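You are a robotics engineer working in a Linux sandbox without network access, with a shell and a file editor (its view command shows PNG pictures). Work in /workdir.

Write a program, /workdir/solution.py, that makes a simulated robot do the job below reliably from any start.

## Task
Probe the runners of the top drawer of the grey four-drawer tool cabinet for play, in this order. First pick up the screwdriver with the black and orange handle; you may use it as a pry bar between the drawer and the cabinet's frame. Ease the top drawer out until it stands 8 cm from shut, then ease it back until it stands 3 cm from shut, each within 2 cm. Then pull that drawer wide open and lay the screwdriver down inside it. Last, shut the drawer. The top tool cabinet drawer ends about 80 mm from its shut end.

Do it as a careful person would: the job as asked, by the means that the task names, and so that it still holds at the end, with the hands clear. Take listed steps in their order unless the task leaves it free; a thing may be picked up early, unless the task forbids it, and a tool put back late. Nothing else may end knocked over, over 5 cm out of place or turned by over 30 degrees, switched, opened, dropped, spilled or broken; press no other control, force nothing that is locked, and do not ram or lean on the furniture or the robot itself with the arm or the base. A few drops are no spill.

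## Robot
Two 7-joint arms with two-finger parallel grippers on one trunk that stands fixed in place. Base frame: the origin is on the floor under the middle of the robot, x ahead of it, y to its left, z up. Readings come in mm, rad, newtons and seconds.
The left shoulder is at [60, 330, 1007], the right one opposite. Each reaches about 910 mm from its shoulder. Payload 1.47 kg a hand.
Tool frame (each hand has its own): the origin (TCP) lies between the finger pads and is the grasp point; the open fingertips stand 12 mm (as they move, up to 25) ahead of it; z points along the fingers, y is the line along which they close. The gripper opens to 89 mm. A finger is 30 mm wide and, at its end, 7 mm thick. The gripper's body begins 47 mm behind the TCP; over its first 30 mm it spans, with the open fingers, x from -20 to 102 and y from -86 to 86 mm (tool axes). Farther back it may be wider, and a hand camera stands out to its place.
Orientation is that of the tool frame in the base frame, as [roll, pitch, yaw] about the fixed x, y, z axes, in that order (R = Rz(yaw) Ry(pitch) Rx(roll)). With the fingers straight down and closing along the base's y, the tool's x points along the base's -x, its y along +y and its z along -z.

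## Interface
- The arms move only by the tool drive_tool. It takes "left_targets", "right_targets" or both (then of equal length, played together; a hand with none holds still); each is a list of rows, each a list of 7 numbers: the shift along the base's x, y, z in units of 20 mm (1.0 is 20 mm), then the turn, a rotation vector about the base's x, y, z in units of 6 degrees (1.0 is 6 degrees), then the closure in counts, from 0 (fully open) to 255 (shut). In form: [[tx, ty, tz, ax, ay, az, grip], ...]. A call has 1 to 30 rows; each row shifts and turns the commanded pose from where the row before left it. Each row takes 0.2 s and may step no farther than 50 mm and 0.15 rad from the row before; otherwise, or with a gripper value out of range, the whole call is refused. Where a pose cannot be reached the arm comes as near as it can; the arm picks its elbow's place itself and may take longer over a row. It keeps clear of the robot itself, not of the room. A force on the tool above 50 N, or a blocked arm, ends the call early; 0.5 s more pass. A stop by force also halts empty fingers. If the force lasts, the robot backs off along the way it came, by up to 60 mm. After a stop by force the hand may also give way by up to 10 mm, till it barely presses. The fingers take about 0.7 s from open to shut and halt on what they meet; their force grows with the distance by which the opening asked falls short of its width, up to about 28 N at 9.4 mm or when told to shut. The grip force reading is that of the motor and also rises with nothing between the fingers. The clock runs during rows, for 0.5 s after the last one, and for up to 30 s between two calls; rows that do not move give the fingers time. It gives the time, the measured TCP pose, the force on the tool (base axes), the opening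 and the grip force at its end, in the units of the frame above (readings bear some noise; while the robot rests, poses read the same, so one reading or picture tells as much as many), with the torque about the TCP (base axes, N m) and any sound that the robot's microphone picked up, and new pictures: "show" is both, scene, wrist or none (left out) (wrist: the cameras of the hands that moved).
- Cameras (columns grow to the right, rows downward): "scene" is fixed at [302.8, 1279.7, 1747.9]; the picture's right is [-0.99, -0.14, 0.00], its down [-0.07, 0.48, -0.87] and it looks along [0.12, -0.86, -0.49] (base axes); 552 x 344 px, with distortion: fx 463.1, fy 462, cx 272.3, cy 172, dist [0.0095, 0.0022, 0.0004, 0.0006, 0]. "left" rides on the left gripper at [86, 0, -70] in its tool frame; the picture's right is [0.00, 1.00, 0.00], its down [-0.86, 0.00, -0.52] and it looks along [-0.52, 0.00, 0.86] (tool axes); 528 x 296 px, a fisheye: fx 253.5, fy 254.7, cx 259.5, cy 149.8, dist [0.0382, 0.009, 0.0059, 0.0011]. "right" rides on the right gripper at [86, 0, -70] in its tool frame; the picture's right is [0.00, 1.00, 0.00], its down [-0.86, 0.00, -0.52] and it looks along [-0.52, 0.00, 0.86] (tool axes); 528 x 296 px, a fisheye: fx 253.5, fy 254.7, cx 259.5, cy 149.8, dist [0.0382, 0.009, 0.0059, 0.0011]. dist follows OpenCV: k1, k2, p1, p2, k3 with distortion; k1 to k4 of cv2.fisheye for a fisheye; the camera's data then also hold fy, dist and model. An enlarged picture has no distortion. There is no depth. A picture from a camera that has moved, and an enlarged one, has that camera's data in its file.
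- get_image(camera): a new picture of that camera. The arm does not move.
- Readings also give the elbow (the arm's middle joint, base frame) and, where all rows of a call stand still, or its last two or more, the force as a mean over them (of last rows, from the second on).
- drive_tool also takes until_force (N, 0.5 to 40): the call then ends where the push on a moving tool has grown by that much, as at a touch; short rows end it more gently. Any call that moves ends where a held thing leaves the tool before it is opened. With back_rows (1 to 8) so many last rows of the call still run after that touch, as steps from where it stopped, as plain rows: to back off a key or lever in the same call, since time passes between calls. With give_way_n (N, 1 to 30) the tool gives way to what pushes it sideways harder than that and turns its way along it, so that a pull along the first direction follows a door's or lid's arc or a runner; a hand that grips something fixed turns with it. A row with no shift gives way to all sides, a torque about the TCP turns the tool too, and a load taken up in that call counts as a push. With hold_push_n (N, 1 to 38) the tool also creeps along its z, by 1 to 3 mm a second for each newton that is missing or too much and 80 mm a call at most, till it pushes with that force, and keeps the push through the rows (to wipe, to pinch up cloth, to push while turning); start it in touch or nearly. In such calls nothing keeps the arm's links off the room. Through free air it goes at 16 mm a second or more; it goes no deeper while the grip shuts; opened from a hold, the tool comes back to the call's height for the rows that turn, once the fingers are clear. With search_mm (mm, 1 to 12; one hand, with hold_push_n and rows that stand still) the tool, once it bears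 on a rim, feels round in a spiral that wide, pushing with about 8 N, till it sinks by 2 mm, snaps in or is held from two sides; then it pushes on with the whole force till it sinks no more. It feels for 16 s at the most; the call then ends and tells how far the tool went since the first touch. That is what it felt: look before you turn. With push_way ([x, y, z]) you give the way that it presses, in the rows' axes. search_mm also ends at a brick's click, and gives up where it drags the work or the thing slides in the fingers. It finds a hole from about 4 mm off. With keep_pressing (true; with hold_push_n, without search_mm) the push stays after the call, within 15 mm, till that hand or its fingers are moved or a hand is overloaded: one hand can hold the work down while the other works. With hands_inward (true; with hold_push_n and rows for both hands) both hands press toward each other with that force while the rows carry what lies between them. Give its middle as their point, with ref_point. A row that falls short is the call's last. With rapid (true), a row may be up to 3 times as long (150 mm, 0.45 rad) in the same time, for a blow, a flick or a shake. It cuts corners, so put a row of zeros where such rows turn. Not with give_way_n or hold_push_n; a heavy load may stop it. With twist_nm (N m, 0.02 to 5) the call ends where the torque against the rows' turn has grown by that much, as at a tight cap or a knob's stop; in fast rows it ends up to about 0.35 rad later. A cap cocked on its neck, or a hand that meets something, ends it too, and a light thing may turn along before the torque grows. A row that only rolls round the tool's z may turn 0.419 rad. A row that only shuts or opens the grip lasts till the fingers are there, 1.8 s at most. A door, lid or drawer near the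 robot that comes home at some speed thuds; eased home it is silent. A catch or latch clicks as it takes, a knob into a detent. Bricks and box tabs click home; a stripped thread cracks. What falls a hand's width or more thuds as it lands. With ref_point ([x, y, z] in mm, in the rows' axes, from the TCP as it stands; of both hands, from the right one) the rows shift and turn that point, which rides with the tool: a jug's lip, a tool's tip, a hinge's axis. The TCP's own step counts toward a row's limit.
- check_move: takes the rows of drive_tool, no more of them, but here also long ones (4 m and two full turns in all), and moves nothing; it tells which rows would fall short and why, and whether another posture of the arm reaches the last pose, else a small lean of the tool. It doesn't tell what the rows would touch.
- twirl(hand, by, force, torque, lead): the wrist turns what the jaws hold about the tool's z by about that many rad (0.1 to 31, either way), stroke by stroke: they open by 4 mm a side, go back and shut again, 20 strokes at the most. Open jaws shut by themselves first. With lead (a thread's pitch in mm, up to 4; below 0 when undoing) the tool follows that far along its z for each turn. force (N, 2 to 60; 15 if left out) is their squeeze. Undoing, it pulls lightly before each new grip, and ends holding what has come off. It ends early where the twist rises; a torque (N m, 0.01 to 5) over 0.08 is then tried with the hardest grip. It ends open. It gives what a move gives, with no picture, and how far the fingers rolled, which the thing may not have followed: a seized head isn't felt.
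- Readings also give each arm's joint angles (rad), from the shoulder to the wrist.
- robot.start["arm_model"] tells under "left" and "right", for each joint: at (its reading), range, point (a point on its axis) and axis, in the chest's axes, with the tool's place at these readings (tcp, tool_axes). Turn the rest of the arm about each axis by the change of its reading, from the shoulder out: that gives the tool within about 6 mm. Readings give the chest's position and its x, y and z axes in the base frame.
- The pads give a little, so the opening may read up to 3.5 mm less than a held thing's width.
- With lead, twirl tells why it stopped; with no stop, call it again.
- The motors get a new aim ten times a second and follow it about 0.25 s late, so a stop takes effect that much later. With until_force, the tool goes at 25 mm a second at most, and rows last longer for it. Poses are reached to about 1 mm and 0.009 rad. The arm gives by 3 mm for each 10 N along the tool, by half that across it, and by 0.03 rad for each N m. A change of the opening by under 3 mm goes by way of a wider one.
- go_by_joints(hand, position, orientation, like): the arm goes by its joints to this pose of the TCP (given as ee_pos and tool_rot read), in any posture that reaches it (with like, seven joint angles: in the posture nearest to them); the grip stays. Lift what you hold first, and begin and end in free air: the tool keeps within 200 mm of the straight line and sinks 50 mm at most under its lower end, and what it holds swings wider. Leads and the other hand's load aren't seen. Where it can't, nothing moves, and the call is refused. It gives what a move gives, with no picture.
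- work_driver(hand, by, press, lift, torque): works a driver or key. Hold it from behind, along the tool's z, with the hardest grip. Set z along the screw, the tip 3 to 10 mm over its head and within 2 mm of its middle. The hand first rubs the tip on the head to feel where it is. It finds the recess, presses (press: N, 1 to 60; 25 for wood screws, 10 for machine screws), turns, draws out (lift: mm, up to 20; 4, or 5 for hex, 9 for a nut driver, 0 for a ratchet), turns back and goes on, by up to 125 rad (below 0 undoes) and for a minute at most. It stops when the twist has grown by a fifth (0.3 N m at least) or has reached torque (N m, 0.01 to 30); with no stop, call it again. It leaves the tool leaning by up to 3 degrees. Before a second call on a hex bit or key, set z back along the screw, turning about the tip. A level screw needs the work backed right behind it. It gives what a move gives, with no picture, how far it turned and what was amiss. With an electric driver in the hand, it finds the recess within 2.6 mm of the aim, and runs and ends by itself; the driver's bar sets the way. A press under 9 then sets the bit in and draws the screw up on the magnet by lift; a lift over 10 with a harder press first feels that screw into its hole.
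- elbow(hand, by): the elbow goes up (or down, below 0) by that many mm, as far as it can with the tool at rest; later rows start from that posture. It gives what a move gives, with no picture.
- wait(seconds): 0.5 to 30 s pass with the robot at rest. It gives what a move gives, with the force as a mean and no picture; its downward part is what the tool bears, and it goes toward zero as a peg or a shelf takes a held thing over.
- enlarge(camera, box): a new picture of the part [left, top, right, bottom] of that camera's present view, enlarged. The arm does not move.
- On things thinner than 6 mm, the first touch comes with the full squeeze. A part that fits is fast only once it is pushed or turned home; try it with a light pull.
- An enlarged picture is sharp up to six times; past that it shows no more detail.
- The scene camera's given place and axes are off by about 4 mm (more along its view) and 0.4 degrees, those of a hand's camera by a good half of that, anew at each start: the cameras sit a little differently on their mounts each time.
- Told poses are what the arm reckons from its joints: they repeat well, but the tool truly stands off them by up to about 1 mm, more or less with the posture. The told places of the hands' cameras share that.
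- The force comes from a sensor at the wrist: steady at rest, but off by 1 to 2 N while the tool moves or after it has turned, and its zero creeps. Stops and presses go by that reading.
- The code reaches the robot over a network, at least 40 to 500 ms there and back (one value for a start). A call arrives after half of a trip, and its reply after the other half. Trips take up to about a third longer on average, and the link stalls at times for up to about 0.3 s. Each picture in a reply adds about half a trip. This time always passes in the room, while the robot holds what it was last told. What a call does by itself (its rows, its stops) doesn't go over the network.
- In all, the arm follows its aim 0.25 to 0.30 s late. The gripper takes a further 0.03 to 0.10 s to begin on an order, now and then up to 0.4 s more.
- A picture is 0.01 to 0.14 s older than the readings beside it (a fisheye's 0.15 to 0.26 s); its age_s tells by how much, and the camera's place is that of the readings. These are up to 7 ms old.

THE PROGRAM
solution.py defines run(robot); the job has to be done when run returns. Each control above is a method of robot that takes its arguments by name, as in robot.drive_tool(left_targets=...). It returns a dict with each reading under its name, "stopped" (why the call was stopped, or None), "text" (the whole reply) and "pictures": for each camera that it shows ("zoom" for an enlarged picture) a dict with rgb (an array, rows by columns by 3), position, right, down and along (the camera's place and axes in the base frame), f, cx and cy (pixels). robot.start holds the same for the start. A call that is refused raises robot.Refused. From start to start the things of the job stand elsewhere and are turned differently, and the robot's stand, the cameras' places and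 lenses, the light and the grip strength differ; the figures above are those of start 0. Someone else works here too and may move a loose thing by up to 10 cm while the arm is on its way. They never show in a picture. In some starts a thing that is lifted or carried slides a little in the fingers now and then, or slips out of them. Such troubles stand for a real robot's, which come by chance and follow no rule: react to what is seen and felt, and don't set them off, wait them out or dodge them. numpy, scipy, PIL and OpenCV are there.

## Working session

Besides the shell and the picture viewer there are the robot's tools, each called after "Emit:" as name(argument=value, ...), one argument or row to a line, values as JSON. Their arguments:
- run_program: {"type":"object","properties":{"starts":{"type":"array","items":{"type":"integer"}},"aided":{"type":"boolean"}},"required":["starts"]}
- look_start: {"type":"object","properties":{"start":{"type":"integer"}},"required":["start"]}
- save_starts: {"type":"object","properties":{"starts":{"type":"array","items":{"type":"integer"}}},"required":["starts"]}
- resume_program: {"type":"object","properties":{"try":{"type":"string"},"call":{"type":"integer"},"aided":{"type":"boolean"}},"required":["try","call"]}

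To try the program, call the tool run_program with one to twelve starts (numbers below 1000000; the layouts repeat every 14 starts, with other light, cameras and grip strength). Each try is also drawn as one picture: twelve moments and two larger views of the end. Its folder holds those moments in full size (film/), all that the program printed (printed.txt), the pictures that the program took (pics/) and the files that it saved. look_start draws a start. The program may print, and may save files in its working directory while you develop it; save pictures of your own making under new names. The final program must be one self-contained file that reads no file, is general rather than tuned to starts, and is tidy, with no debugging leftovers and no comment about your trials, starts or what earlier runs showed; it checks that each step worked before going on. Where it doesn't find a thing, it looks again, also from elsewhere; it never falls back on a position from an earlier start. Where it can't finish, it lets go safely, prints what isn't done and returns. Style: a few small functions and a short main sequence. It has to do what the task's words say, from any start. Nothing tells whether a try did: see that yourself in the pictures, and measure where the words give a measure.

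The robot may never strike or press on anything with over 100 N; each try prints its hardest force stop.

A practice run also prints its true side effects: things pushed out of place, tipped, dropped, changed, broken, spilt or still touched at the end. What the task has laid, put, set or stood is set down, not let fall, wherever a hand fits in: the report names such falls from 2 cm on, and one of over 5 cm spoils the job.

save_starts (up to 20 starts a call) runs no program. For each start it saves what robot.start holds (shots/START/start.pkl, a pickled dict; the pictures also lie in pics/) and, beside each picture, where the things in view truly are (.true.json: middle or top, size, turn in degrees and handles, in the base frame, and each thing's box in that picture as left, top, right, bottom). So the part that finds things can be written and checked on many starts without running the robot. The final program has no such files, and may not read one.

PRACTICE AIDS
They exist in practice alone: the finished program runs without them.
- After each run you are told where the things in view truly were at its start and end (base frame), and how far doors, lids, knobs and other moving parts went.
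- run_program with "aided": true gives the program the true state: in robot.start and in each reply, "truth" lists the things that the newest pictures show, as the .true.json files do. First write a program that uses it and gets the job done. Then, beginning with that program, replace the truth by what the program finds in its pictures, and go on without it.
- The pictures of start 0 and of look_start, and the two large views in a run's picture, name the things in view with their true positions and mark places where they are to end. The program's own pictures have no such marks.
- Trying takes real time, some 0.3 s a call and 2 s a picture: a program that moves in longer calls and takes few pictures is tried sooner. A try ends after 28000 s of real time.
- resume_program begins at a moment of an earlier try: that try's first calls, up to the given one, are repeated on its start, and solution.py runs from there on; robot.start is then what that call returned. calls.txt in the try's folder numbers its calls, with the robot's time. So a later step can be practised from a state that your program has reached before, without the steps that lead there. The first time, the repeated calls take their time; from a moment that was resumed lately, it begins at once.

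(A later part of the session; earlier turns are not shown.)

View /workdir/my/sheet0.png

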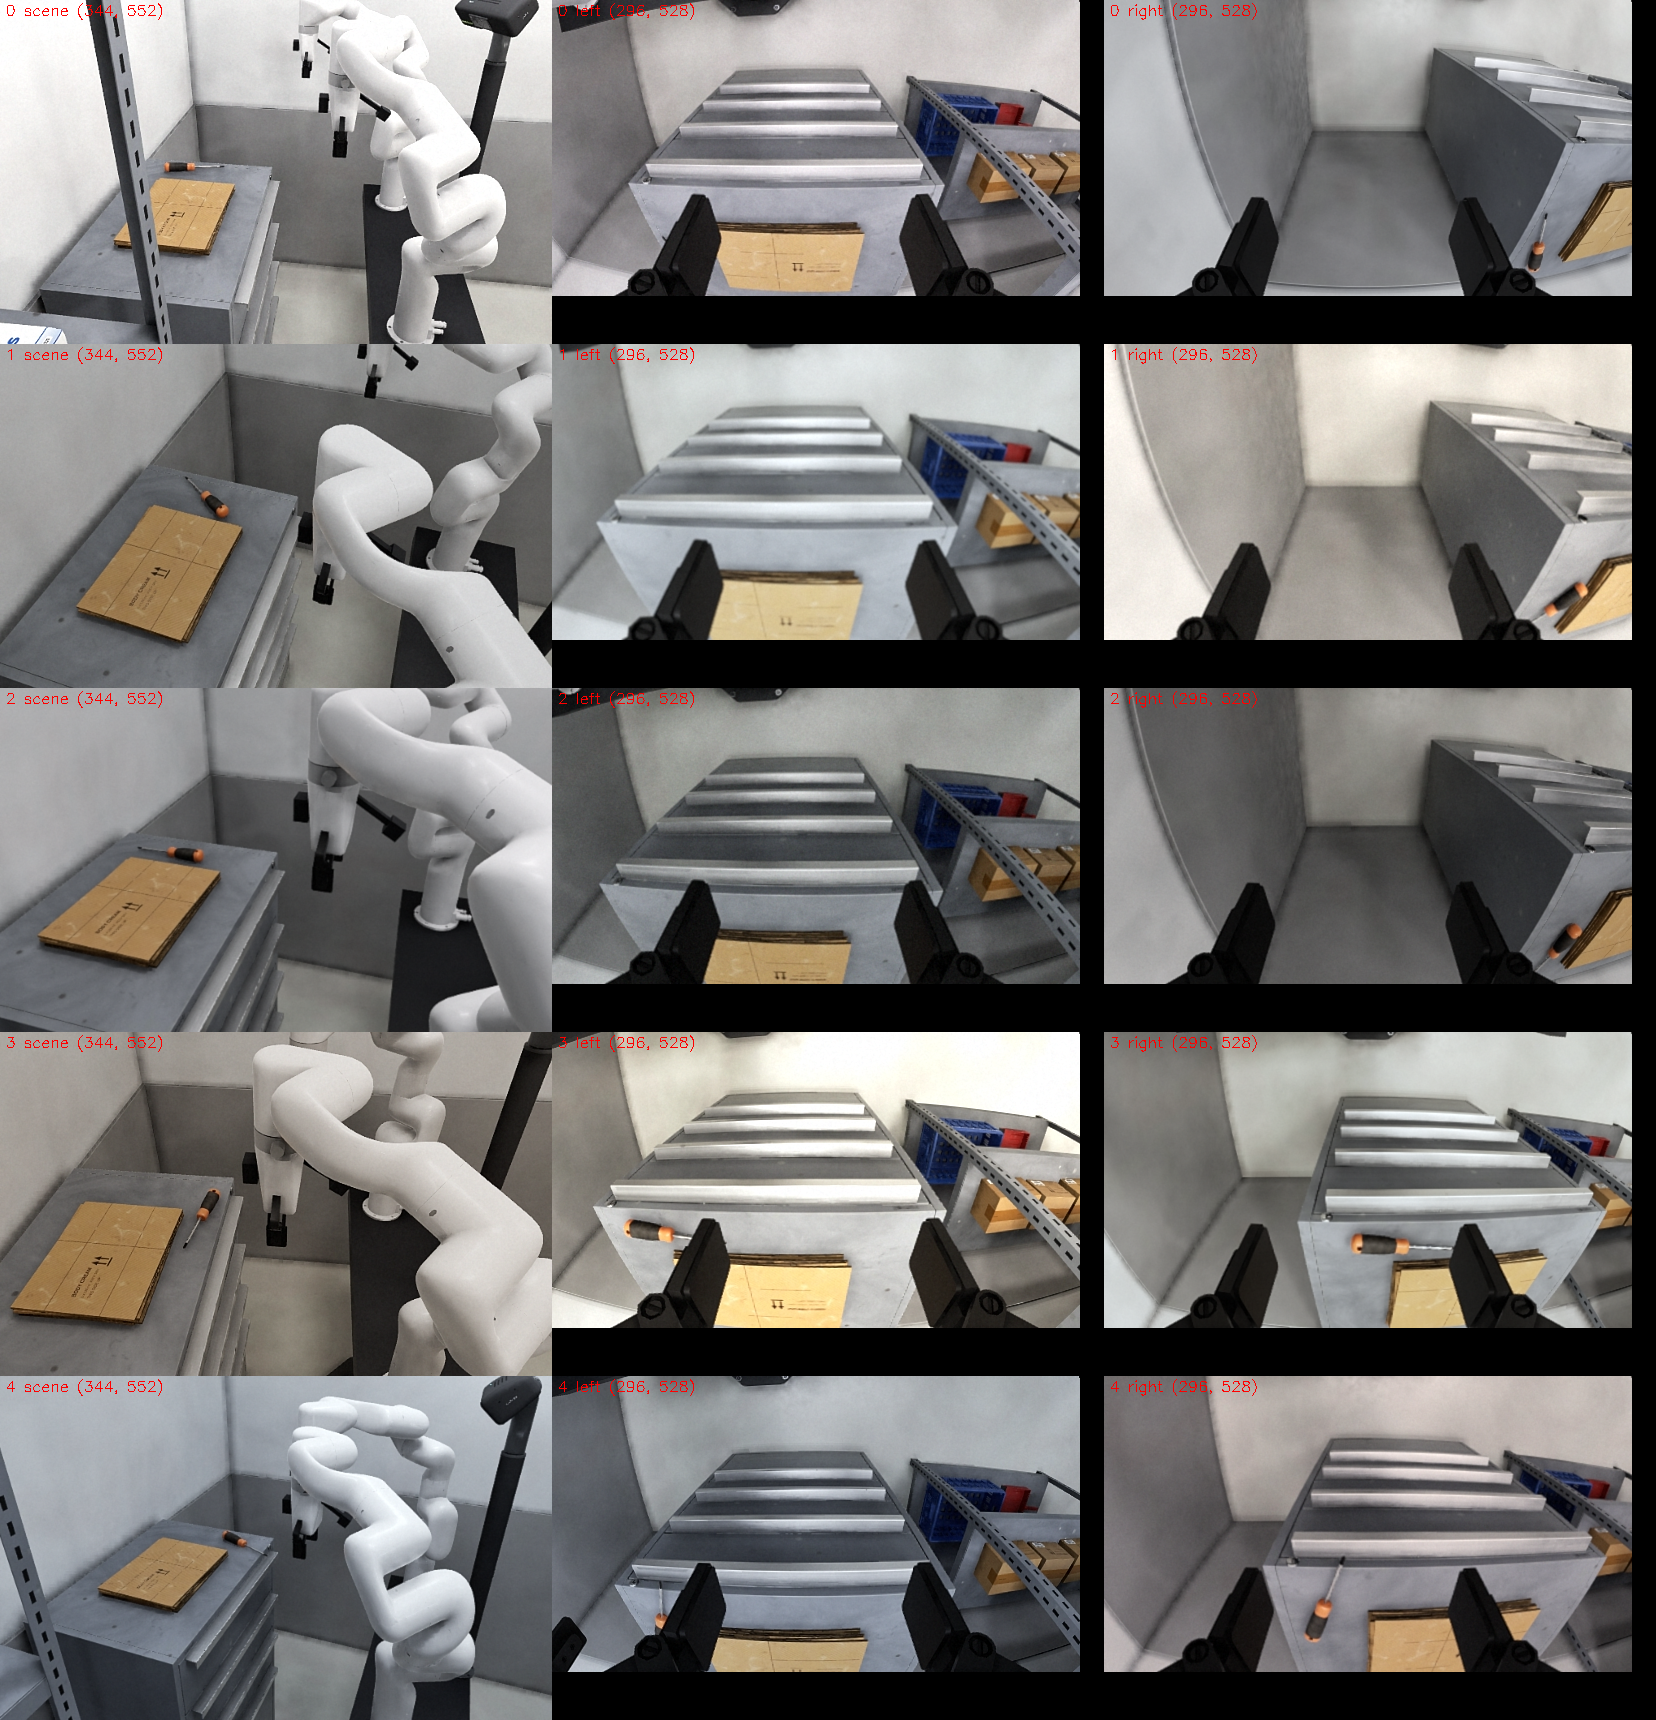

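View /workdir/my/sheet1.png

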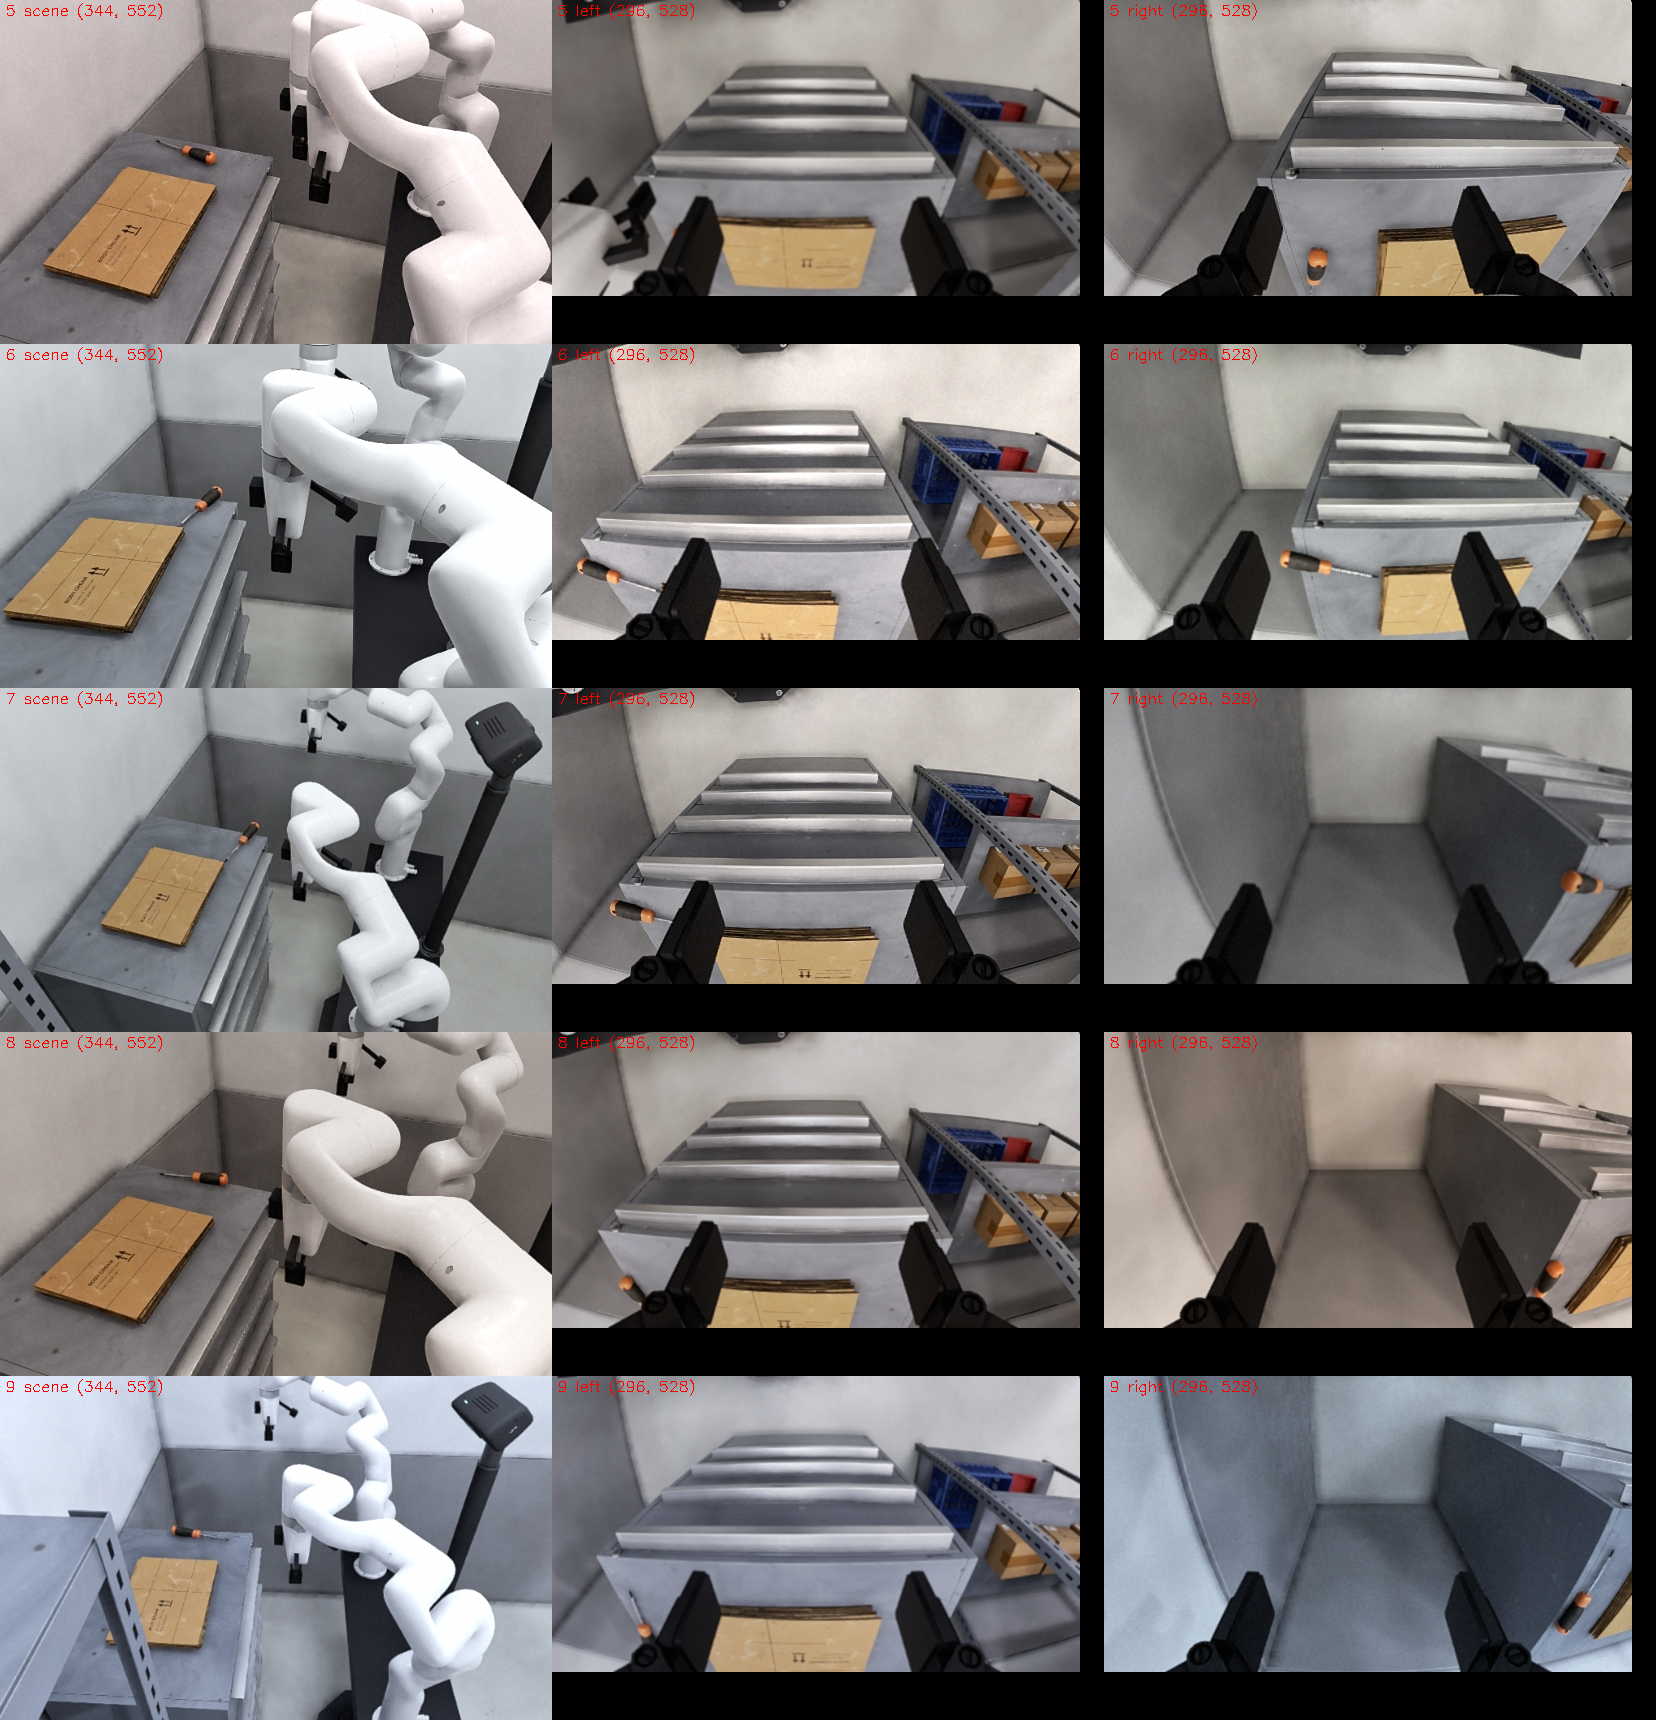

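View /workdir/my/sheet2.png

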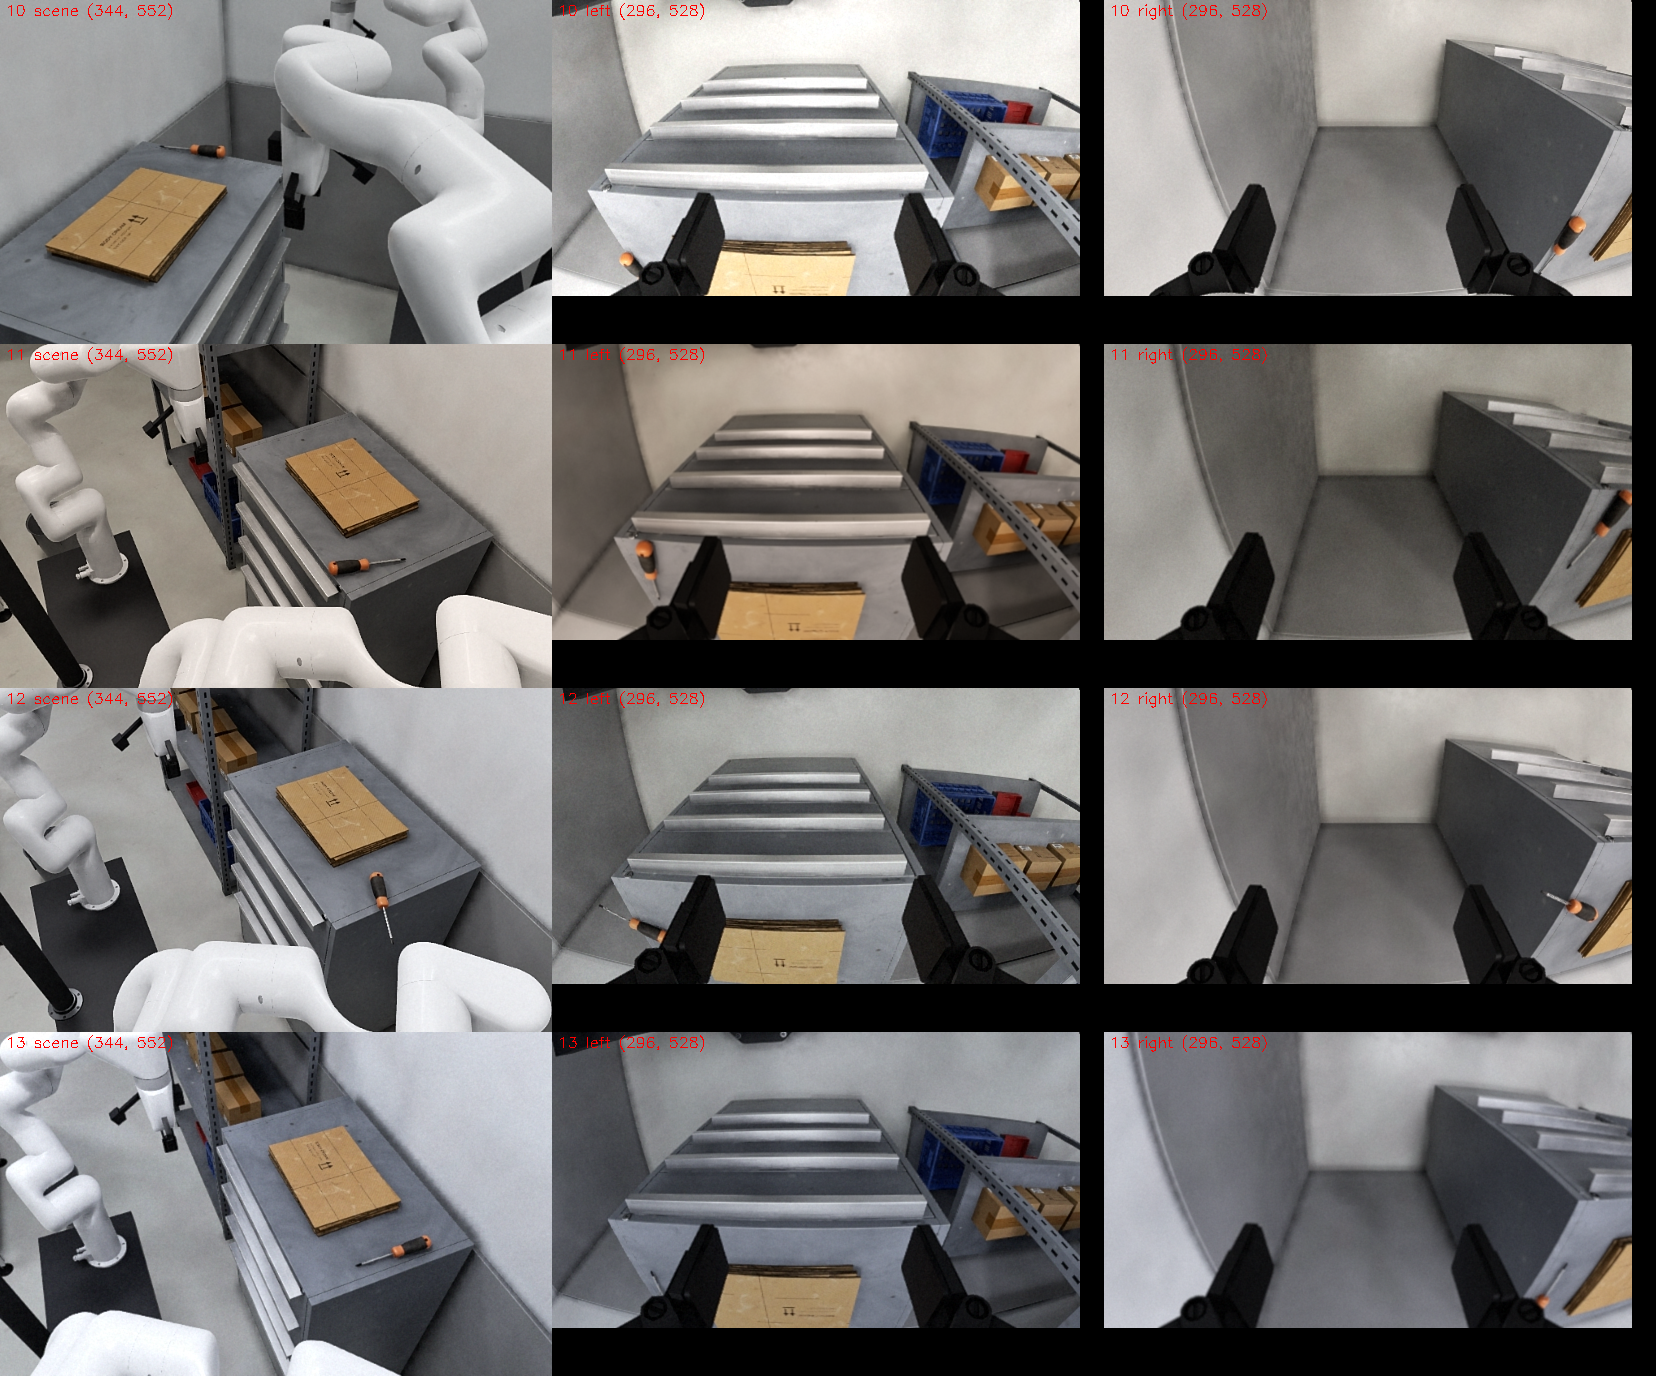

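```bash
cd /workdir && python3 -c "
import json,pickle
for i in range(14):
    seen={}
    for c in ['scene','left','right']:
        for t in json.load(open(f'shots/{i}/pics/000_{c}.true.json'))['things']:
            t.pop('box',None); seen[t['name']+str(t['centre'])]=t
    d=pickle.load(open(f'shots/{i}/start.pkl','rb'))
    print(i,d['left_ee_pos'],d['right_ee_pos'],d['chest position'],d['pictures']['scene']['position'], d['arm_model']['left']['point'][0])
    for t in seen.values(): print('   ',t)
"
```

```text
0 [288.4, 265.3, 1268.9] [425.0, -495.2, 1212.0] [0.0, -0.0, 1006.8] [ 302.8 1279.7 1747.9] [60.0, 330.0, 0.0]
    {'name': 'cross screwdriver', 'centre': [773.0, -82.0, 985.0], 'size': [204.0, 34.0, 31.0], 'yaw': -164.0, 'tilt': 0, 'foot_top_z': [970.0, 1001.0], 'handles': [[827.0, -66.0, 985.0]]}
    {'name': 'top tool cabinet drawer', 'centre': [628.0, 200.0, 840.0], 'handles': [[478.0, 200.0, 928.0]], 'moves': 'slides', 'axis': [-1.0, 0.0, 0.0], 'now': 0.0, 'shut_open': [0.0, 375.0]}
1 [343.5, 187.5, 1211.6] [386.0, -562.2, 1156.7] [-0.4, 0.0, 1006.9] [ 286.3  677.6 1827.5] [60.0, 330.0, 0.0]
    {'name': 'cross screwdriver', 'centre': [753.0, -155.0, 985.0], 'size': [204.0, 34.0, 31.0], 'yaw': -34.0, 'tilt': 0, 'foot_top_z': [970.0, 1001.0], 'handles': [[706.0, -124.0, 985.0]]}
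    {'name': 'top tool cabinet drawer', 'centre': [628.0, 100.0, 840.0], 'handles': [[478.0, 100.0, 928.0]], 'moves': 'slides', 'axis': [-1.0, 0.0, 0.0], 'now': 0.0, 'shut_open': [0.0, 375.0]}
    {'name': 'flat carton blank', 'centre': [730.0, 108.0, 997.0], 'size': [332.0, 248.0, 6.0], 'yaw': -91.0, 'tilt': 0, 'foot_top_z': [994.0, 1000.0]}
2 [301.5, 249.9, 1202.5] [409.4, -525.7, 1156.7] [-0.1, -0.1, 1006.9] [ 199.6  886.8 1579.6] [60.0, 330.0, 0.0]
    {'name': 'cross screwdriver', 'centre': [788.0, -91.0, 985.0], 'size': [204.0, 34.0, 31.0], 'yaw': -4.0, 'tilt': 0, 'foot_top_z': [970.0, 1001.0], 'handles': [[732.0, -87.0, 985.0]]}
    {'name': 'top tool cabinet drawer', 'centre': [628.0, 150.0, 840.0], 'handles': [[478.0, 150.0, 928.0]], 'moves': 'slides', 'axis': [-1.0, 0.0, 0.0], 'now': 0.0, 'shut_open': [0.0, 375.0]}
3 [342.9, 310.7, 1216.4] [319.9, -26.8, 1224.3] [0.1, -0.0, 1007.1] [ 287.6  890.6 1716.1] [60.0, 330.0, 0.0]
    {'name': 'cross screwdriver', 'centre': [558.0, 54.0, 985.0], 'size': [204.0, 34.0, 31.0], 'yaw': 81.0, 'tilt': 0, 'foot_top_z': [970.0, 1001.0], 'handles': [[549.0, -2.0, 985.0]]}
    {'name': 'top tool cabinet drawer', 'centre': [628.0, 200.0, 840.0], 'handles': [[478.0, 200.0, 928.0]], 'moves': 'slides', 'axis': [-1.0, 0.0, 0.0], 'now': 0.0, 'shut_open': [0.0, 375.0]}
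4 [324.4, 219.5, 1198.6] [389.6, -28.3, 1197.4] [0.1, -0.0, 1006.7] [  45.3 1174.2 1736.6] [60.0, 330.0, 0.0]
    {'name': 'cross screwdriver', 'centre': [628.0, -90.0, 985.0], 'size': [204.0, 34.0, 31.0], 'yaw': 160.0, 'tilt': 0, 'foot_top_z': [970.0, 1001.0], 'handles': [[681.0, -109.0, 985.0]]}
    {'name': 'top tool cabinet drawer', 'centre': [678.0, 150.0, 840.0], 'handles': [[528.0, 150.0, 928.0]], 'moves': 'slides', 'axis': [-1.0, 0.0, 0.0], 'now': 0.0, 'shut_open': [0.0, 375.0]}
5 [306.6, 243.7, 1269.2] [391.2, 11.1, 1157.6] [-0.1, -0.0, 1007.1] [ 221.6  815.6 1760.4] [60.0, 330.0, 0.0]
    {'name': 'cross screwdriver', 'centre': [753.0, -88.0, 985.0], 'size': [204.0, 34.0, 31.0], 'yaw': -13.0, 'tilt': 0, 'foot_top_z': [970.0, 1001.0], 'handles': [[698.0, -75.0, 985.0]]}
    {'name': 'top tool cabinet drawer', 'centre': [628.0, 200.0, 840.0], 'handles': [[478.0, 200.0, 928.0]], 'moves': 'slides', 'axis': [-1.0, 0.0, 0.0], 'now': 0.0, 'shut_open': [0.0, 375.0]}
    {'name': 'flat carton blank', 'centre': [730.0, 208.0, 997.0], 'size': [332.0, 248.0, 6.0], 'yaw': -91.0, 'tilt': 0, 'foot_top_z': [994.0, 1000.0]}
    {'name': 'flat carton blank', 'centre': [730.0, 204.0, 985.0], 'size': [332.0, 248.0, 6.0], 'yaw': -90.0, 'tilt': 0, 'foot_top_z': [982.0, 988.0]}
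    {'name': 'flat carton blank', 'centre': [733.0, 206.0, 991.0], 'size': [332.0, 248.0, 6.0], 'yaw': -88.0, 'tilt': 0, 'foot_top_z': [988.0, 994.0]}
    {'name': 'flat carton blank', 'centre': [730.0, 200.0, 973.0], 'size': [332.0, 248.0, 6.0], 'yaw': -89.0, 'tilt': 0, 'foot_top_z': [970.0, 976.0]}
    {'name': 'flat carton blank', 'centre': [733.0, 202.0, 979.0], 'size': [332.0, 248.0, 6.0], 'yaw': -92.0, 'tilt': 0, 'foot_top_z': [976.0, 982.0]}
6 [318.1, 227.8, 1182.7] [302.2, -106.9, 1258.7] [0.1, -0.0, 1007.2] [ 246.3  840.7 1640.8] [60.0, 330.0, 0.0]
    {'name': 'cross screwdriver', 'centre': [603.0, -171.0, 985.0], 'size': [204.0, 34.0, 31.0], 'yaw': 71.0, 'tilt': 0, 'foot_top_z': [970.0, 1001.0], 'handles': [[584.0, -224.0, 985.0]]}
    {'name': 'top tool cabinet drawer', 'centre': [628.0, 100.0, 840.0], 'handles': [[478.0, 100.0, 928.0]], 'moves': 'slides', 'axis': [-1.0, 0.0, 0.0], 'now': 0.0, 'shut_open': [0.0, 375.0]}
7 [301.1, 249.9, 1212.9] [428.3, -487.2, 1156.3] [-0.1, 0.1, 1007.1] [ 162.3 1007.2 2056.4] [60.0, 330.0, 0.0]
    {'name': 'cross screwdriver', 'centre': [586.0, -75.0, 985.0], 'size': [204.0, 34.0, 31.0], 'yaw': 77.0, 'tilt': 0, 'foot_top_z': [970.0, 1001.0], 'handles': [[573.0, -130.0, 985.0]]}
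    {'name': 'top tool cabinet drawer', 'centre': [628.0, 200.0, 840.0], 'handles': [[478.0, 200.0, 928.0]], 'moves': 'slides', 'axis': [-1.0, 0.0, 0.0], 'now': 0.0, 'shut_open': [0.0, 375.0]}
8 [306.8, 243.3, 1183.1] [404.3, -535.2, 1156.3] [-0.1, -0.0, 1007.1] [ 172.8  782.1 1715.4] [60.0, 330.0, 0.0]
    {'name': 'cross screwdriver', 'centre': [745.0, -170.0, 985.0], 'size': [204.0, 34.0, 31.0], 'yaw': 6.0, 'tilt': 0, 'foot_top_z': [970.0, 1001.0], 'handles': [[689.0, -176.0, 985.0]]}
    {'name': 'top tool cabinet drawer', 'centre': [628.0, 150.0, 840.0], 'handles': [[478.0, 150.0, 928.0]], 'moves': 'slides', 'axis': [-1.0, 0.0, 0.0], 'now': 0.0, 'shut_open': [0.0, 375.0]}
9 [359.3, 156.5, 1186.1] [474.1, -638.1, 1156.7] [-0.0, 0.1, 1007.1] [ 374.7 1024.  1993.8] [60.0, 330.0, 0.0]
    {'name': 'cross screwdriver', 'centre': [688.0, -205.0, 985.0], 'size': [204.0, 34.0, 31.0], 'yaw': 172.0, 'tilt': 0, 'foot_top_z': [970.0, 1001.0], 'handles': [[744.0, -213.0, 985.0]]}
    {'name': 'top tool cabinet drawer', 'centre': [628.0, 100.0, 840.0], 'handles': [[478.0, 100.0, 928.0]], 'moves': 'slides', 'axis': [-1.0, 0.0, 0.0], 'now': 0.0, 'shut_open': [0.0, 375.0]}
    {'name': 'flat carton blank', 'centre': [730.0, 108.0, 997.0], 'size': [332.0, 248.0, 6.0], 'yaw': -91.0, 'tilt': 0, 'foot_top_z': [994.0, 1000.0]}
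    {'name': 'flat carton blank', 'centre': [733.0, 106.0, 991.0], 'size': [332.0, 248.0, 6.0], 'yaw': -88.0, 'tilt': 0, 'foot_top_z': [988.0, 994.0]}
    {'name': 'flat carton blank', 'centre': [730.0, 104.0, 985.0], 'size': [332.0, 248.0, 6.0], 'yaw': -90.0, 'tilt': 0, 'foot_top_z': [982.0, 988.0]}
    {'name': 'flat carton blank', 'centre': [733.0, 102.0, 979.0], 'size': [332.0, 248.0, 6.0], 'yaw': -92.0, 'tilt': 0, 'foot_top_z': [976.0, 982.0]}
    {'name': 'flat carton blank', 'centre': [730.0, 100.0, 973.0], 'size': [332.0, 248.0, 6.0], 'yaw': -89.0, 'tilt': 0, 'foot_top_z': [970.0, 976.0]}
10 [336.2, 200.9, 1178.6] [470.4, -642.9, 1157.1] [-0.2, -0.1, 1007.0] [ 170.3  801.7 1617. ] [60.0, 330.0, 0.0]
    {'name': 'cross screwdriver', 'centre': [793.0, -223.0, 985.0], 'size': [204.0, 34.0, 31.0], 'yaw': 4.0, 'tilt': 0, 'foot_top_z': [970.0, 1001.0], 'handles': [[737.0, -227.0, 985.0]]}
    {'name': 'top tool cabinet drawer', 'centre': [628.0, 100.0, 840.0], 'handles': [[478.0, 100.0, 928.0]], 'moves': 'slides', 'axis': [-1.0, 0.0, 0.0], 'now': 0.0, 'shut_open': [0.0, 375.0]}
    {'name': 'flat carton blank', 'centre': [730.0, 108.0, 997.0], 'size': [332.0, 248.0, 6.0], 'yaw': -91.0, 'tilt': 0, 'foot_top_z': [994.0, 1000.0]}
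    {'name': 'flat carton blank', 'centre': [733.0, 106.0, 991.0], 'size': [332.0, 248.0, 6.0], 'yaw': -88.0, 'tilt': 0, 'foot_top_z': [988.0, 994.0]}
    {'name': 'flat carton blank', 'centre': [730.0, 104.0, 985.0], 'size': [332.0, 248.0, 6.0], 'yaw': -90.0, 'tilt': 0, 'foot_top_z': [982.0, 988.0]}
11 [349.5, 174.9, 1216.0] [476.0, -635.3, 1188.7] [-0.1, -0.1, 1007.1] [ 106.2 -715.2 1891.2] [60.0, 330.0, 0.0]
    {'name': 'cross screwdriver', 'centre': [654.0, -172.0, 985.0], 'size': [204.0, 34.0, 31.0], 'yaw': -15.0, 'tilt': 0, 'foot_top_z': [970.0, 1001.0], 'handles': [[599.0, -157.0, 985.0]]}
    {'name': 'top tool cabinet drawer', 'centre': [678.0, 100.0, 840.0], 'handles': [[528.0, 100.0, 928.0]], 'moves': 'slides', 'axis': [-1.0, 0.0, 0.0], 'now': 0.0, 'shut_open': [0.0, 375.0]}
12 [331.2, 209.1, 1243.3] [468.4, -645.8, 1180.0] [-0.1, -0.1, 1007.1] [ 143.  -727.2 1911.8] [60.0, 330.0, 0.0]
    {'name': 'cross screwdriver', 'centre': [695.0, -242.0, 985.0], 'size': [204.0, 34.0, 31.0], 'yaw': -113.0, 'tilt': 0, 'foot_top_z': [970.0, 1001.0], 'handles': [[717.0, -190.0, 985.0]]}
    {'name': 'top tool cabinet drawer', 'centre': [678.0, 100.0, 840.0], 'handles': [[528.0, 100.0, 928.0]], 'moves': 'slides', 'axis': [-1.0, 0.0, 0.0], 'now': 0.0, 'shut_open': [0.0, 375.0]}
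13 [312.6, 235.7, 1217.7] [405.9, -531.8, 1156.7] [0.1, -0.1, 1006.9] [ 234.2 -628.6 1950.8] [60.0, 330.0, 0.0]
    {'name': 'cross screwdriver', 'centre': [756.0, -140.0, 985.0], 'size': [204.0, 34.0, 31.0], 'yaw': 178.0, 'tilt': 0, 'foot_top_z': [970.0, 1001.0], 'handles': [[812.0, -142.0, 985.0]]}
    {'name': 'top tool cabinet drawer', 'centre': [628.0, 150.0, 840.0], 'handles': [[478.0, 150.0, 928.0]], 'moves': 'slides', 'axis': [-1.0, 0.0, 0.0], 'now': 0.0, 'shut_open': [0.0, 375.0]}
```

```bash
cd /workdir && cat > my/lib.py <<'E'
import numpy as np, cv2
from scipy.spatial.transform import Rotation as Rot
DOWN=np.array([[-1,0,0],[0,1,0],[0,0,-1.]])
def rot(ax,deg): return Rot.from_euler(ax,deg,degrees=True).as_matrix()
class Hand:
    def __init__(s,robot,side,grip=0):
        s.robot=robot; s.side=side; s.grip=grip; s.last=robot.start
    def __getitem__(s,k): return np.array(s.last[f'{s.side}_{k}'],float)
    @property
    def p(s): return s['ee_pos']
    @property
    def R(s): return Rot.from_euler('xyz',s['tool_rot']).as_matrix()
    def rows(s,p=None,R=None,step=35,turn=0.12):
        d=np.zeros(3) if p is None else np.array(p,float)-s.p
        w=np.zeros(3) if R is None else Rot.from_matrix(R@s.R.T).as_rotvec()
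        n=max(1,int(np.ceil(max(np.linalg.norm(d)/step,np.linalg.norm(w)/turn))))
        return [[*map(float,d/n/20),*map(float,np.degrees(w)/n/6),s.grip]]*n
    def go(s,p=None,R=None,grip=None,step=35,**kw):
        if grip is not None: s.grip=grip
        rows=s.rows(p,R,step)
        for i in range(0,len(rows),30):
            s.last=s.robot.drive_tool(**{s.side+'_targets':rows[i:i+30]},**kw)
            if s.last['stopped']: break
        print(s.side,'->',None if p is None else np.round(p,1),'at',s.p,'F',s['wrist_force'],'w',s['gripper_width'],'q',s['joint angles'],'stop',s.last['stopped'], s.last.get('sound',''))
        return s.last
    def check(s,p=None,R=None):
        r=s.robot.check_move(**{s.side+'_targets':s.rows(p,R,50,0.15)[:30]}); print('check',{k:v for k,v in r.items() if k!='pictures'}); return r
E
cat my/lib.py > solution.py; cat >> solution.py <<'E'
def run(robot):
    L=Hand(robot,'left'); Rr=Hand(robot,'right')
    r=robot.enlarge(camera='scene',box=[200,100,360,260]); print(r['text']); print({k:(v if k!='rgb' else v.shape) for k,v in r['pictures']['zoom'].items()})
    r=robot.enlarge(camera='scene',box=[0,120,260,344])
    r=robot.enlarge(camera='left',box=[0,0,528,296]);print(r['text']); print({k:(v if k!='rgb' else v.shape) for k,v in r['pictures']['zoom'].items()})
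    # look along +y at the handle's end
    R=rot('z',90)@rot('y',-59)@DOWN
    Rr.check([500,-480,1150],R)
    Rr.go([500,-480,1150],R,show='both')
    Rr.go([520,-400,970],R,show='both')
    print(Rr.last['text'])
    robot.enlarge(camera='right',box=[180,90,340,210])
    Rr.go([450,-400,970],R,show='both')
    robot.enlarge(camera='right',box=[100,90,260,210])
    Rr.go([450,-400,1150],R,show='both')
    L.go([300,50,1200],rot('y',20)@DOWN,show='both')
    L.go([250,0,1100],rot('y',30)@DOWN,show='both')
    L.go([400,250,1200],rot('y',30)@DOWN,show='both')
E
```

```text
(no output)
```

Emit:
run_program(
  starts=[11],
  aided=true,
)

```text
start 11: the program ran to its end; ended at 14 s after 13 calls; force stops 0; side effects: none; picture: runs/003_start11/film.png
truly, at the start (base frame, mm): cross screwdriver middle [654.0, -172.0, 985.0], turned -15.0 degrees; top tool cabinet drawer middle [678.0, 100.0, 840.0], slid to 0.0 (shut 0.0, open 375.0)
truly, at the end (base frame, mm): cross screwdriver middle [654.0, -172.0, 985.0], turned -15.0 degrees; top tool cabinet drawer middle [678.0, 100.0, 840.0], slid to 0.0 (shut 0.0, open 375.0)
truly, parts that move: top tool cabinet drawer slides from 0 (shut) to 375 (open) mm: 0 at the start, 0 to 0 on the way, 0 at the end
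ray([ 264. ,  174.9, 1286.1]), 'right': array([2.8e-03, 1.0e+00, 7.0e-04]), 'down': array([ 0.8559, -0.0027,  0.5171]), 'along': array([ 5.171e-01, -8.000e-04, -8.559e-01]), 'f': 137.0, 'cx': 233.9, 'cy': 293.7, 'age_s': 0.158, 'rgb': (528, 528, 3)}
check {'stopped': None, 'text': 'every row is in reach', 'every row is in reach': '', 'truth': [{'name': 'cross screwdriver', 'centre': [654.0, -172.0, 985.0], 'size': [204.0, 34.0, 31.0], 'yaw': -15.0, 'tilt': 0, 'foot_top_z': [970.0, 1001.0], 'handles': [[599.0, -157.0, 985.0]]}, {'name': 'top tool cabinet drawer', 'centre': [678.0, 100.0, 840.0], 'handles': [[528.0, 100.0, 928.0]], 'moves': 'slides', 'axis': [-1.0, 0.0, 0.0], 'now': 0.0, 'shut_open': [0.0, 375.0]}]}
right -> [ 500 -480 1150] at [ 500.3 -479.6 1150.8] F [0.  0.7 0.4] w 88.8 q [-0.778  0.391  0.054  1.255  0.833  2.131  1.068] stop None 
right -> [ 520 -400  970] at [ 519.7 -400.   969.1] F [0.1 0.2 0.7] w 88.8 q [-0.628  0.353  0.079  1.801  0.805  1.658  0.808] stop None 
clock: 5.9
left_ee_pos: [349.5, 175.0, 1216.0]
left_tool_rot: [3.141, 0.0, 3.14]
left_wrist_force: [-0.2, -0.1, -0.3]
left_ft_torque: [0.02, -0.02, 0.0]
left_gripper_width: 88.8
left_grasp_force: 0.1
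left_joint angles: [1.248, -0.452, -0.489, 1.674, -0.216, 1.866, -2.405]
left_elbow: [55.9, 420.0, 1291.1]
right_ee_pos: [519.7, -400.0, 969.1]
right_tool_rot: [3.137, 1.037, -1.578]
right_wrist_force: [0.1, 0.2, 0.7]
right_ft_torque: [-0.16, 0.03, -0.02]
right_gripper_width: 88.8
right_grasp_force: 0.1
right_joint angles: [-0.628, 0.353, 0.079, 1.801, 0.805, 1.658, 0.808]
right_elbow: [183.9, -415.0, 1263.8]
right joints allow a turn about the tool's z of: [2.269, -4.014]
chest position: [-0.1, -0.1, 1007.1]
chest axes: [[1.0, 0.0, 0.0], [0.0, 1.0, 0.0], [0.0, 0.0, 1.0]]
right -> [ 450 -400  970] at [ 449.7 -399.7  969.8] F [-0.3  0.9  0.3] w 88.8 q [-0.668  0.166  0.035  2.039  0.761  1.667  0.714] stop None 
right -> [ 450 -400 1150] at [ 450.5 -400.3 1150.8] F [0.2 0.7 0.5] w 88.8 q [-0.679  0.045  0.003  1.703  0.833  2.018  1.023] stop None 
left -> [ 300   50 1200] at [ 299.6   50.5 1200.3] F [ 0.8  0.5 -0.3] w 88.8 q [ 1.29  -0.066 -0.56   1.414  0.218  2.037 -2.337] stop None 
left -> [ 250    0 1100] at [ 2.5030e+02 -2.0000e-01  1.0994e+03] F [ 0.8 -0.1 -1. ] w 88.8 q [ 1.306 -0.065 -0.489  1.747  0.354  1.812 -2.295] stop None 
left -> [ 400  250 1200] at [ 399.8  250.1 1200.6] F [ 0.8 -0.2 -1.1] w 88.8 q [ 0.867  0.19  -0.859  1.176  0.199  2.356 -3.058] stop None
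```

```bash
cd /workdir && ls runs/003_start11 runs/003_start11/*/; head -c 3000 runs/003_start11/printed.txt; cat runs/003_start11/calls.txt | cut -c1-200
```

```text
runs/003_start11:
calls.txt
film
film.png
pics
printed.txt
solution.py

runs/003_start11/film/:
00_0s.png
01_4s.png
02_4s.png
03_6s.png
04_7s.png
05_9s.png
06_9s.png
07_10s.png
08_12s.png
09_14s.png
10_14s.png
11_14s.png

runs/003_start11/pics/:
000_left.json
000_left.png
000_right.json
000_right.png
000_scene.json
000_scene.png
001_zoom.json
001_zoom.png
002_zoom.json
002_zoom.png
003_zoom.json
003_zoom.png
005_right.json
005_right.png
005_scene.json
005_scene.png
006_right.json
006_right.png
006_scene.json
006_scene.png
007_zoom.json
007_zoom.png
008_right.json
008_right.png
008_scene.json
008_scene.png
009_zoom.json
009_zoom.png
010_right.json
010_right.png
010_scene.json
010_scene.png
011_left.json
011_left.png
011_scene.json
011_scene.png
012_left.json
012_left.png
012_scene.json
012_scene.png
013_left.json
013_left.png
013_scene.json
013_scene.png
2.16 times; it has an f, cx and cy of its own
{'position': array([ 106.2, -715.2, 1891.2]), 'right': array([ 0.8914, -0.4533,  0.    ]), 'down': array([-0.3209, -0.6311, -0.7062]), 'along': array([ 0.3201,  0.6295, -0.708 ]), 'f': 1001.5, 'cx': 259.3, 'cy': 156.0, 'age_s': 0.113, 'rgb': (347, 552, 3)}
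0.54 times; it has an f, cx and cy of its own
{'position': array([ 264. ,  174.9, 1286.1]), 'right': array([2.8e-03, 1.0e+00, 7.0e-04]), 'down': array([ 0.8559, -0.0027,  0.5171]), 'along': array([ 5.171e-01, -8.000e-04, -8.559e-01]), 'f': 137.0, 'cx': 233.9, 'cy': 293.7, 'age_s': 0.158, 'rgb': (528, 528, 3)}
check {'stopped': None, 'text': 'every row is in reach', 'every row is in reach': '', 'truth': [{'name': 'cross screwdriver', 'centre': [654.0, -172.0, 985.0], 'size': [204.0, 34.0, 31.0], 'yaw': -15.0, 'tilt': 0, 'foot_top_z': [970.0, 1001.0], 'handles': [[599.0, -157.0, 985.0]]}, {'name': 'top tool cabinet drawer', 'centre': [678.0, 100.0, 840.0], 'handles': [[528.0, 100.0, 928.0]], 'moves': 'slides', 'axis': [-1.0, 0.0, 0.0], 'now': 0.0, 'shut_open': [0.0, 375.0]}]}
right -> [ 500 -480 1150] at [ 500.3 -479.6 1150.8] F [0.  0.7 0.4] w 88.8 q [-0.778  0.391  0.054  1.255  0.833  2.131  1.068] stop None 
right -> [ 520 -400  970] at [ 519.7 -400.   969.1] F [0.1 0.2 0.7] w 88.8 q [-0.628  0.353  0.079  1.801  0.805  1.658  0.808] stop None 
clock: 5.9
left_ee_pos: [349.5, 175.0, 1216.0]
left_tool_rot: [3.141, 0.0, 3.14]
left_wrist_force: [-0.2, -0.1, -0.3]
left_ft_torque: [0.02, -0.02, 0.0]
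left_gripper_width: 88.8
left_grasp_force: 0.1
left_joint angles: [1.248, -0.452, -0.489, 1.674, -0.216, 1.866, -2.405]
left_elbow: [55.9, 420.0, 1291.1]
right_ee_pos: [519.7, -400.0, 969.1]
right_tool_rot: [3.137, 1.037, -1.578]
right_wrist_force: [0.1, 0.2, 0.7]
right_ft_torque: [-0.16, 0.03, -0.02]
right_gripper_width: 88.8
right_grasp_force: 0.1
right_joint angles: [-0.628, 0.353, 0.079, 1.801, 0.805, 1.658, 0.808]
right_elbow: [183.9, -415.0, 1263.8]
right joints allow a turn about the tool's z of: [2.269, -4.014]
chest position: [-0.1, -0.1, 1007.1]
chest axes: [[1.0, 0.0, 0.0], [0.0, 1.0, 0.0], [0.0, 0.0, 1.0]]
right -> [ 450 -400  970] at [ 449.7 -399.7  969.8] F [-0.3  0.9  0.3] w 88.8 q [-0.668  0.166  0.035  2.039  0.761  1.667  0.714] stop None 
right -> [ 450 -400 1150] at [ 450.5 -400.3 1150.8] F [0.2 0.7 0.5] w 88.8 q [-0.679  0.045  0.003  1.703  0.833  2.018  1.023] stop None 
left -> [ 300   50 1200] at [ 299.6   50.5 1200.3] F [ 0.8  0.5 -0.3] w 88.8 q [ 1.29  -0.066 -0.56   1.414  0.218  2.037 -2.337] stop None 
left -> [ 250    0 1100] at [ 2.5030e+02 -2.0000e-01  1.0994e+03] F [ 0.8 -0.1 -1. ] w 88.8 q [ 1.306 -0.065 -0.489  1.747  0.354  1.812 -2.295] stop None 
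left -> [ 400  250 1200] at [ 399.8  250.1 1200.6] F [ 0.8 -0.2 -1.1] w 88.8 q [ 0.867  0.19  -0.859  1.176  0.199  2.356 -3.058] stop None 
1 0.1 s enlarge
2 0.1 s enlarge
3 0.2 s enlarge
4 0.3 s check_move
5 4.1 s drive_tool
6 5.9 s drive_tool
7 6.0 s enlarge
8 7.0 s drive_tool
9 7.1 s enlarge
10 8.9 s drive_tool
11 10.3 s drive_tool
12 11.9 s drive_tool
13 14.4 s drive_tool
```

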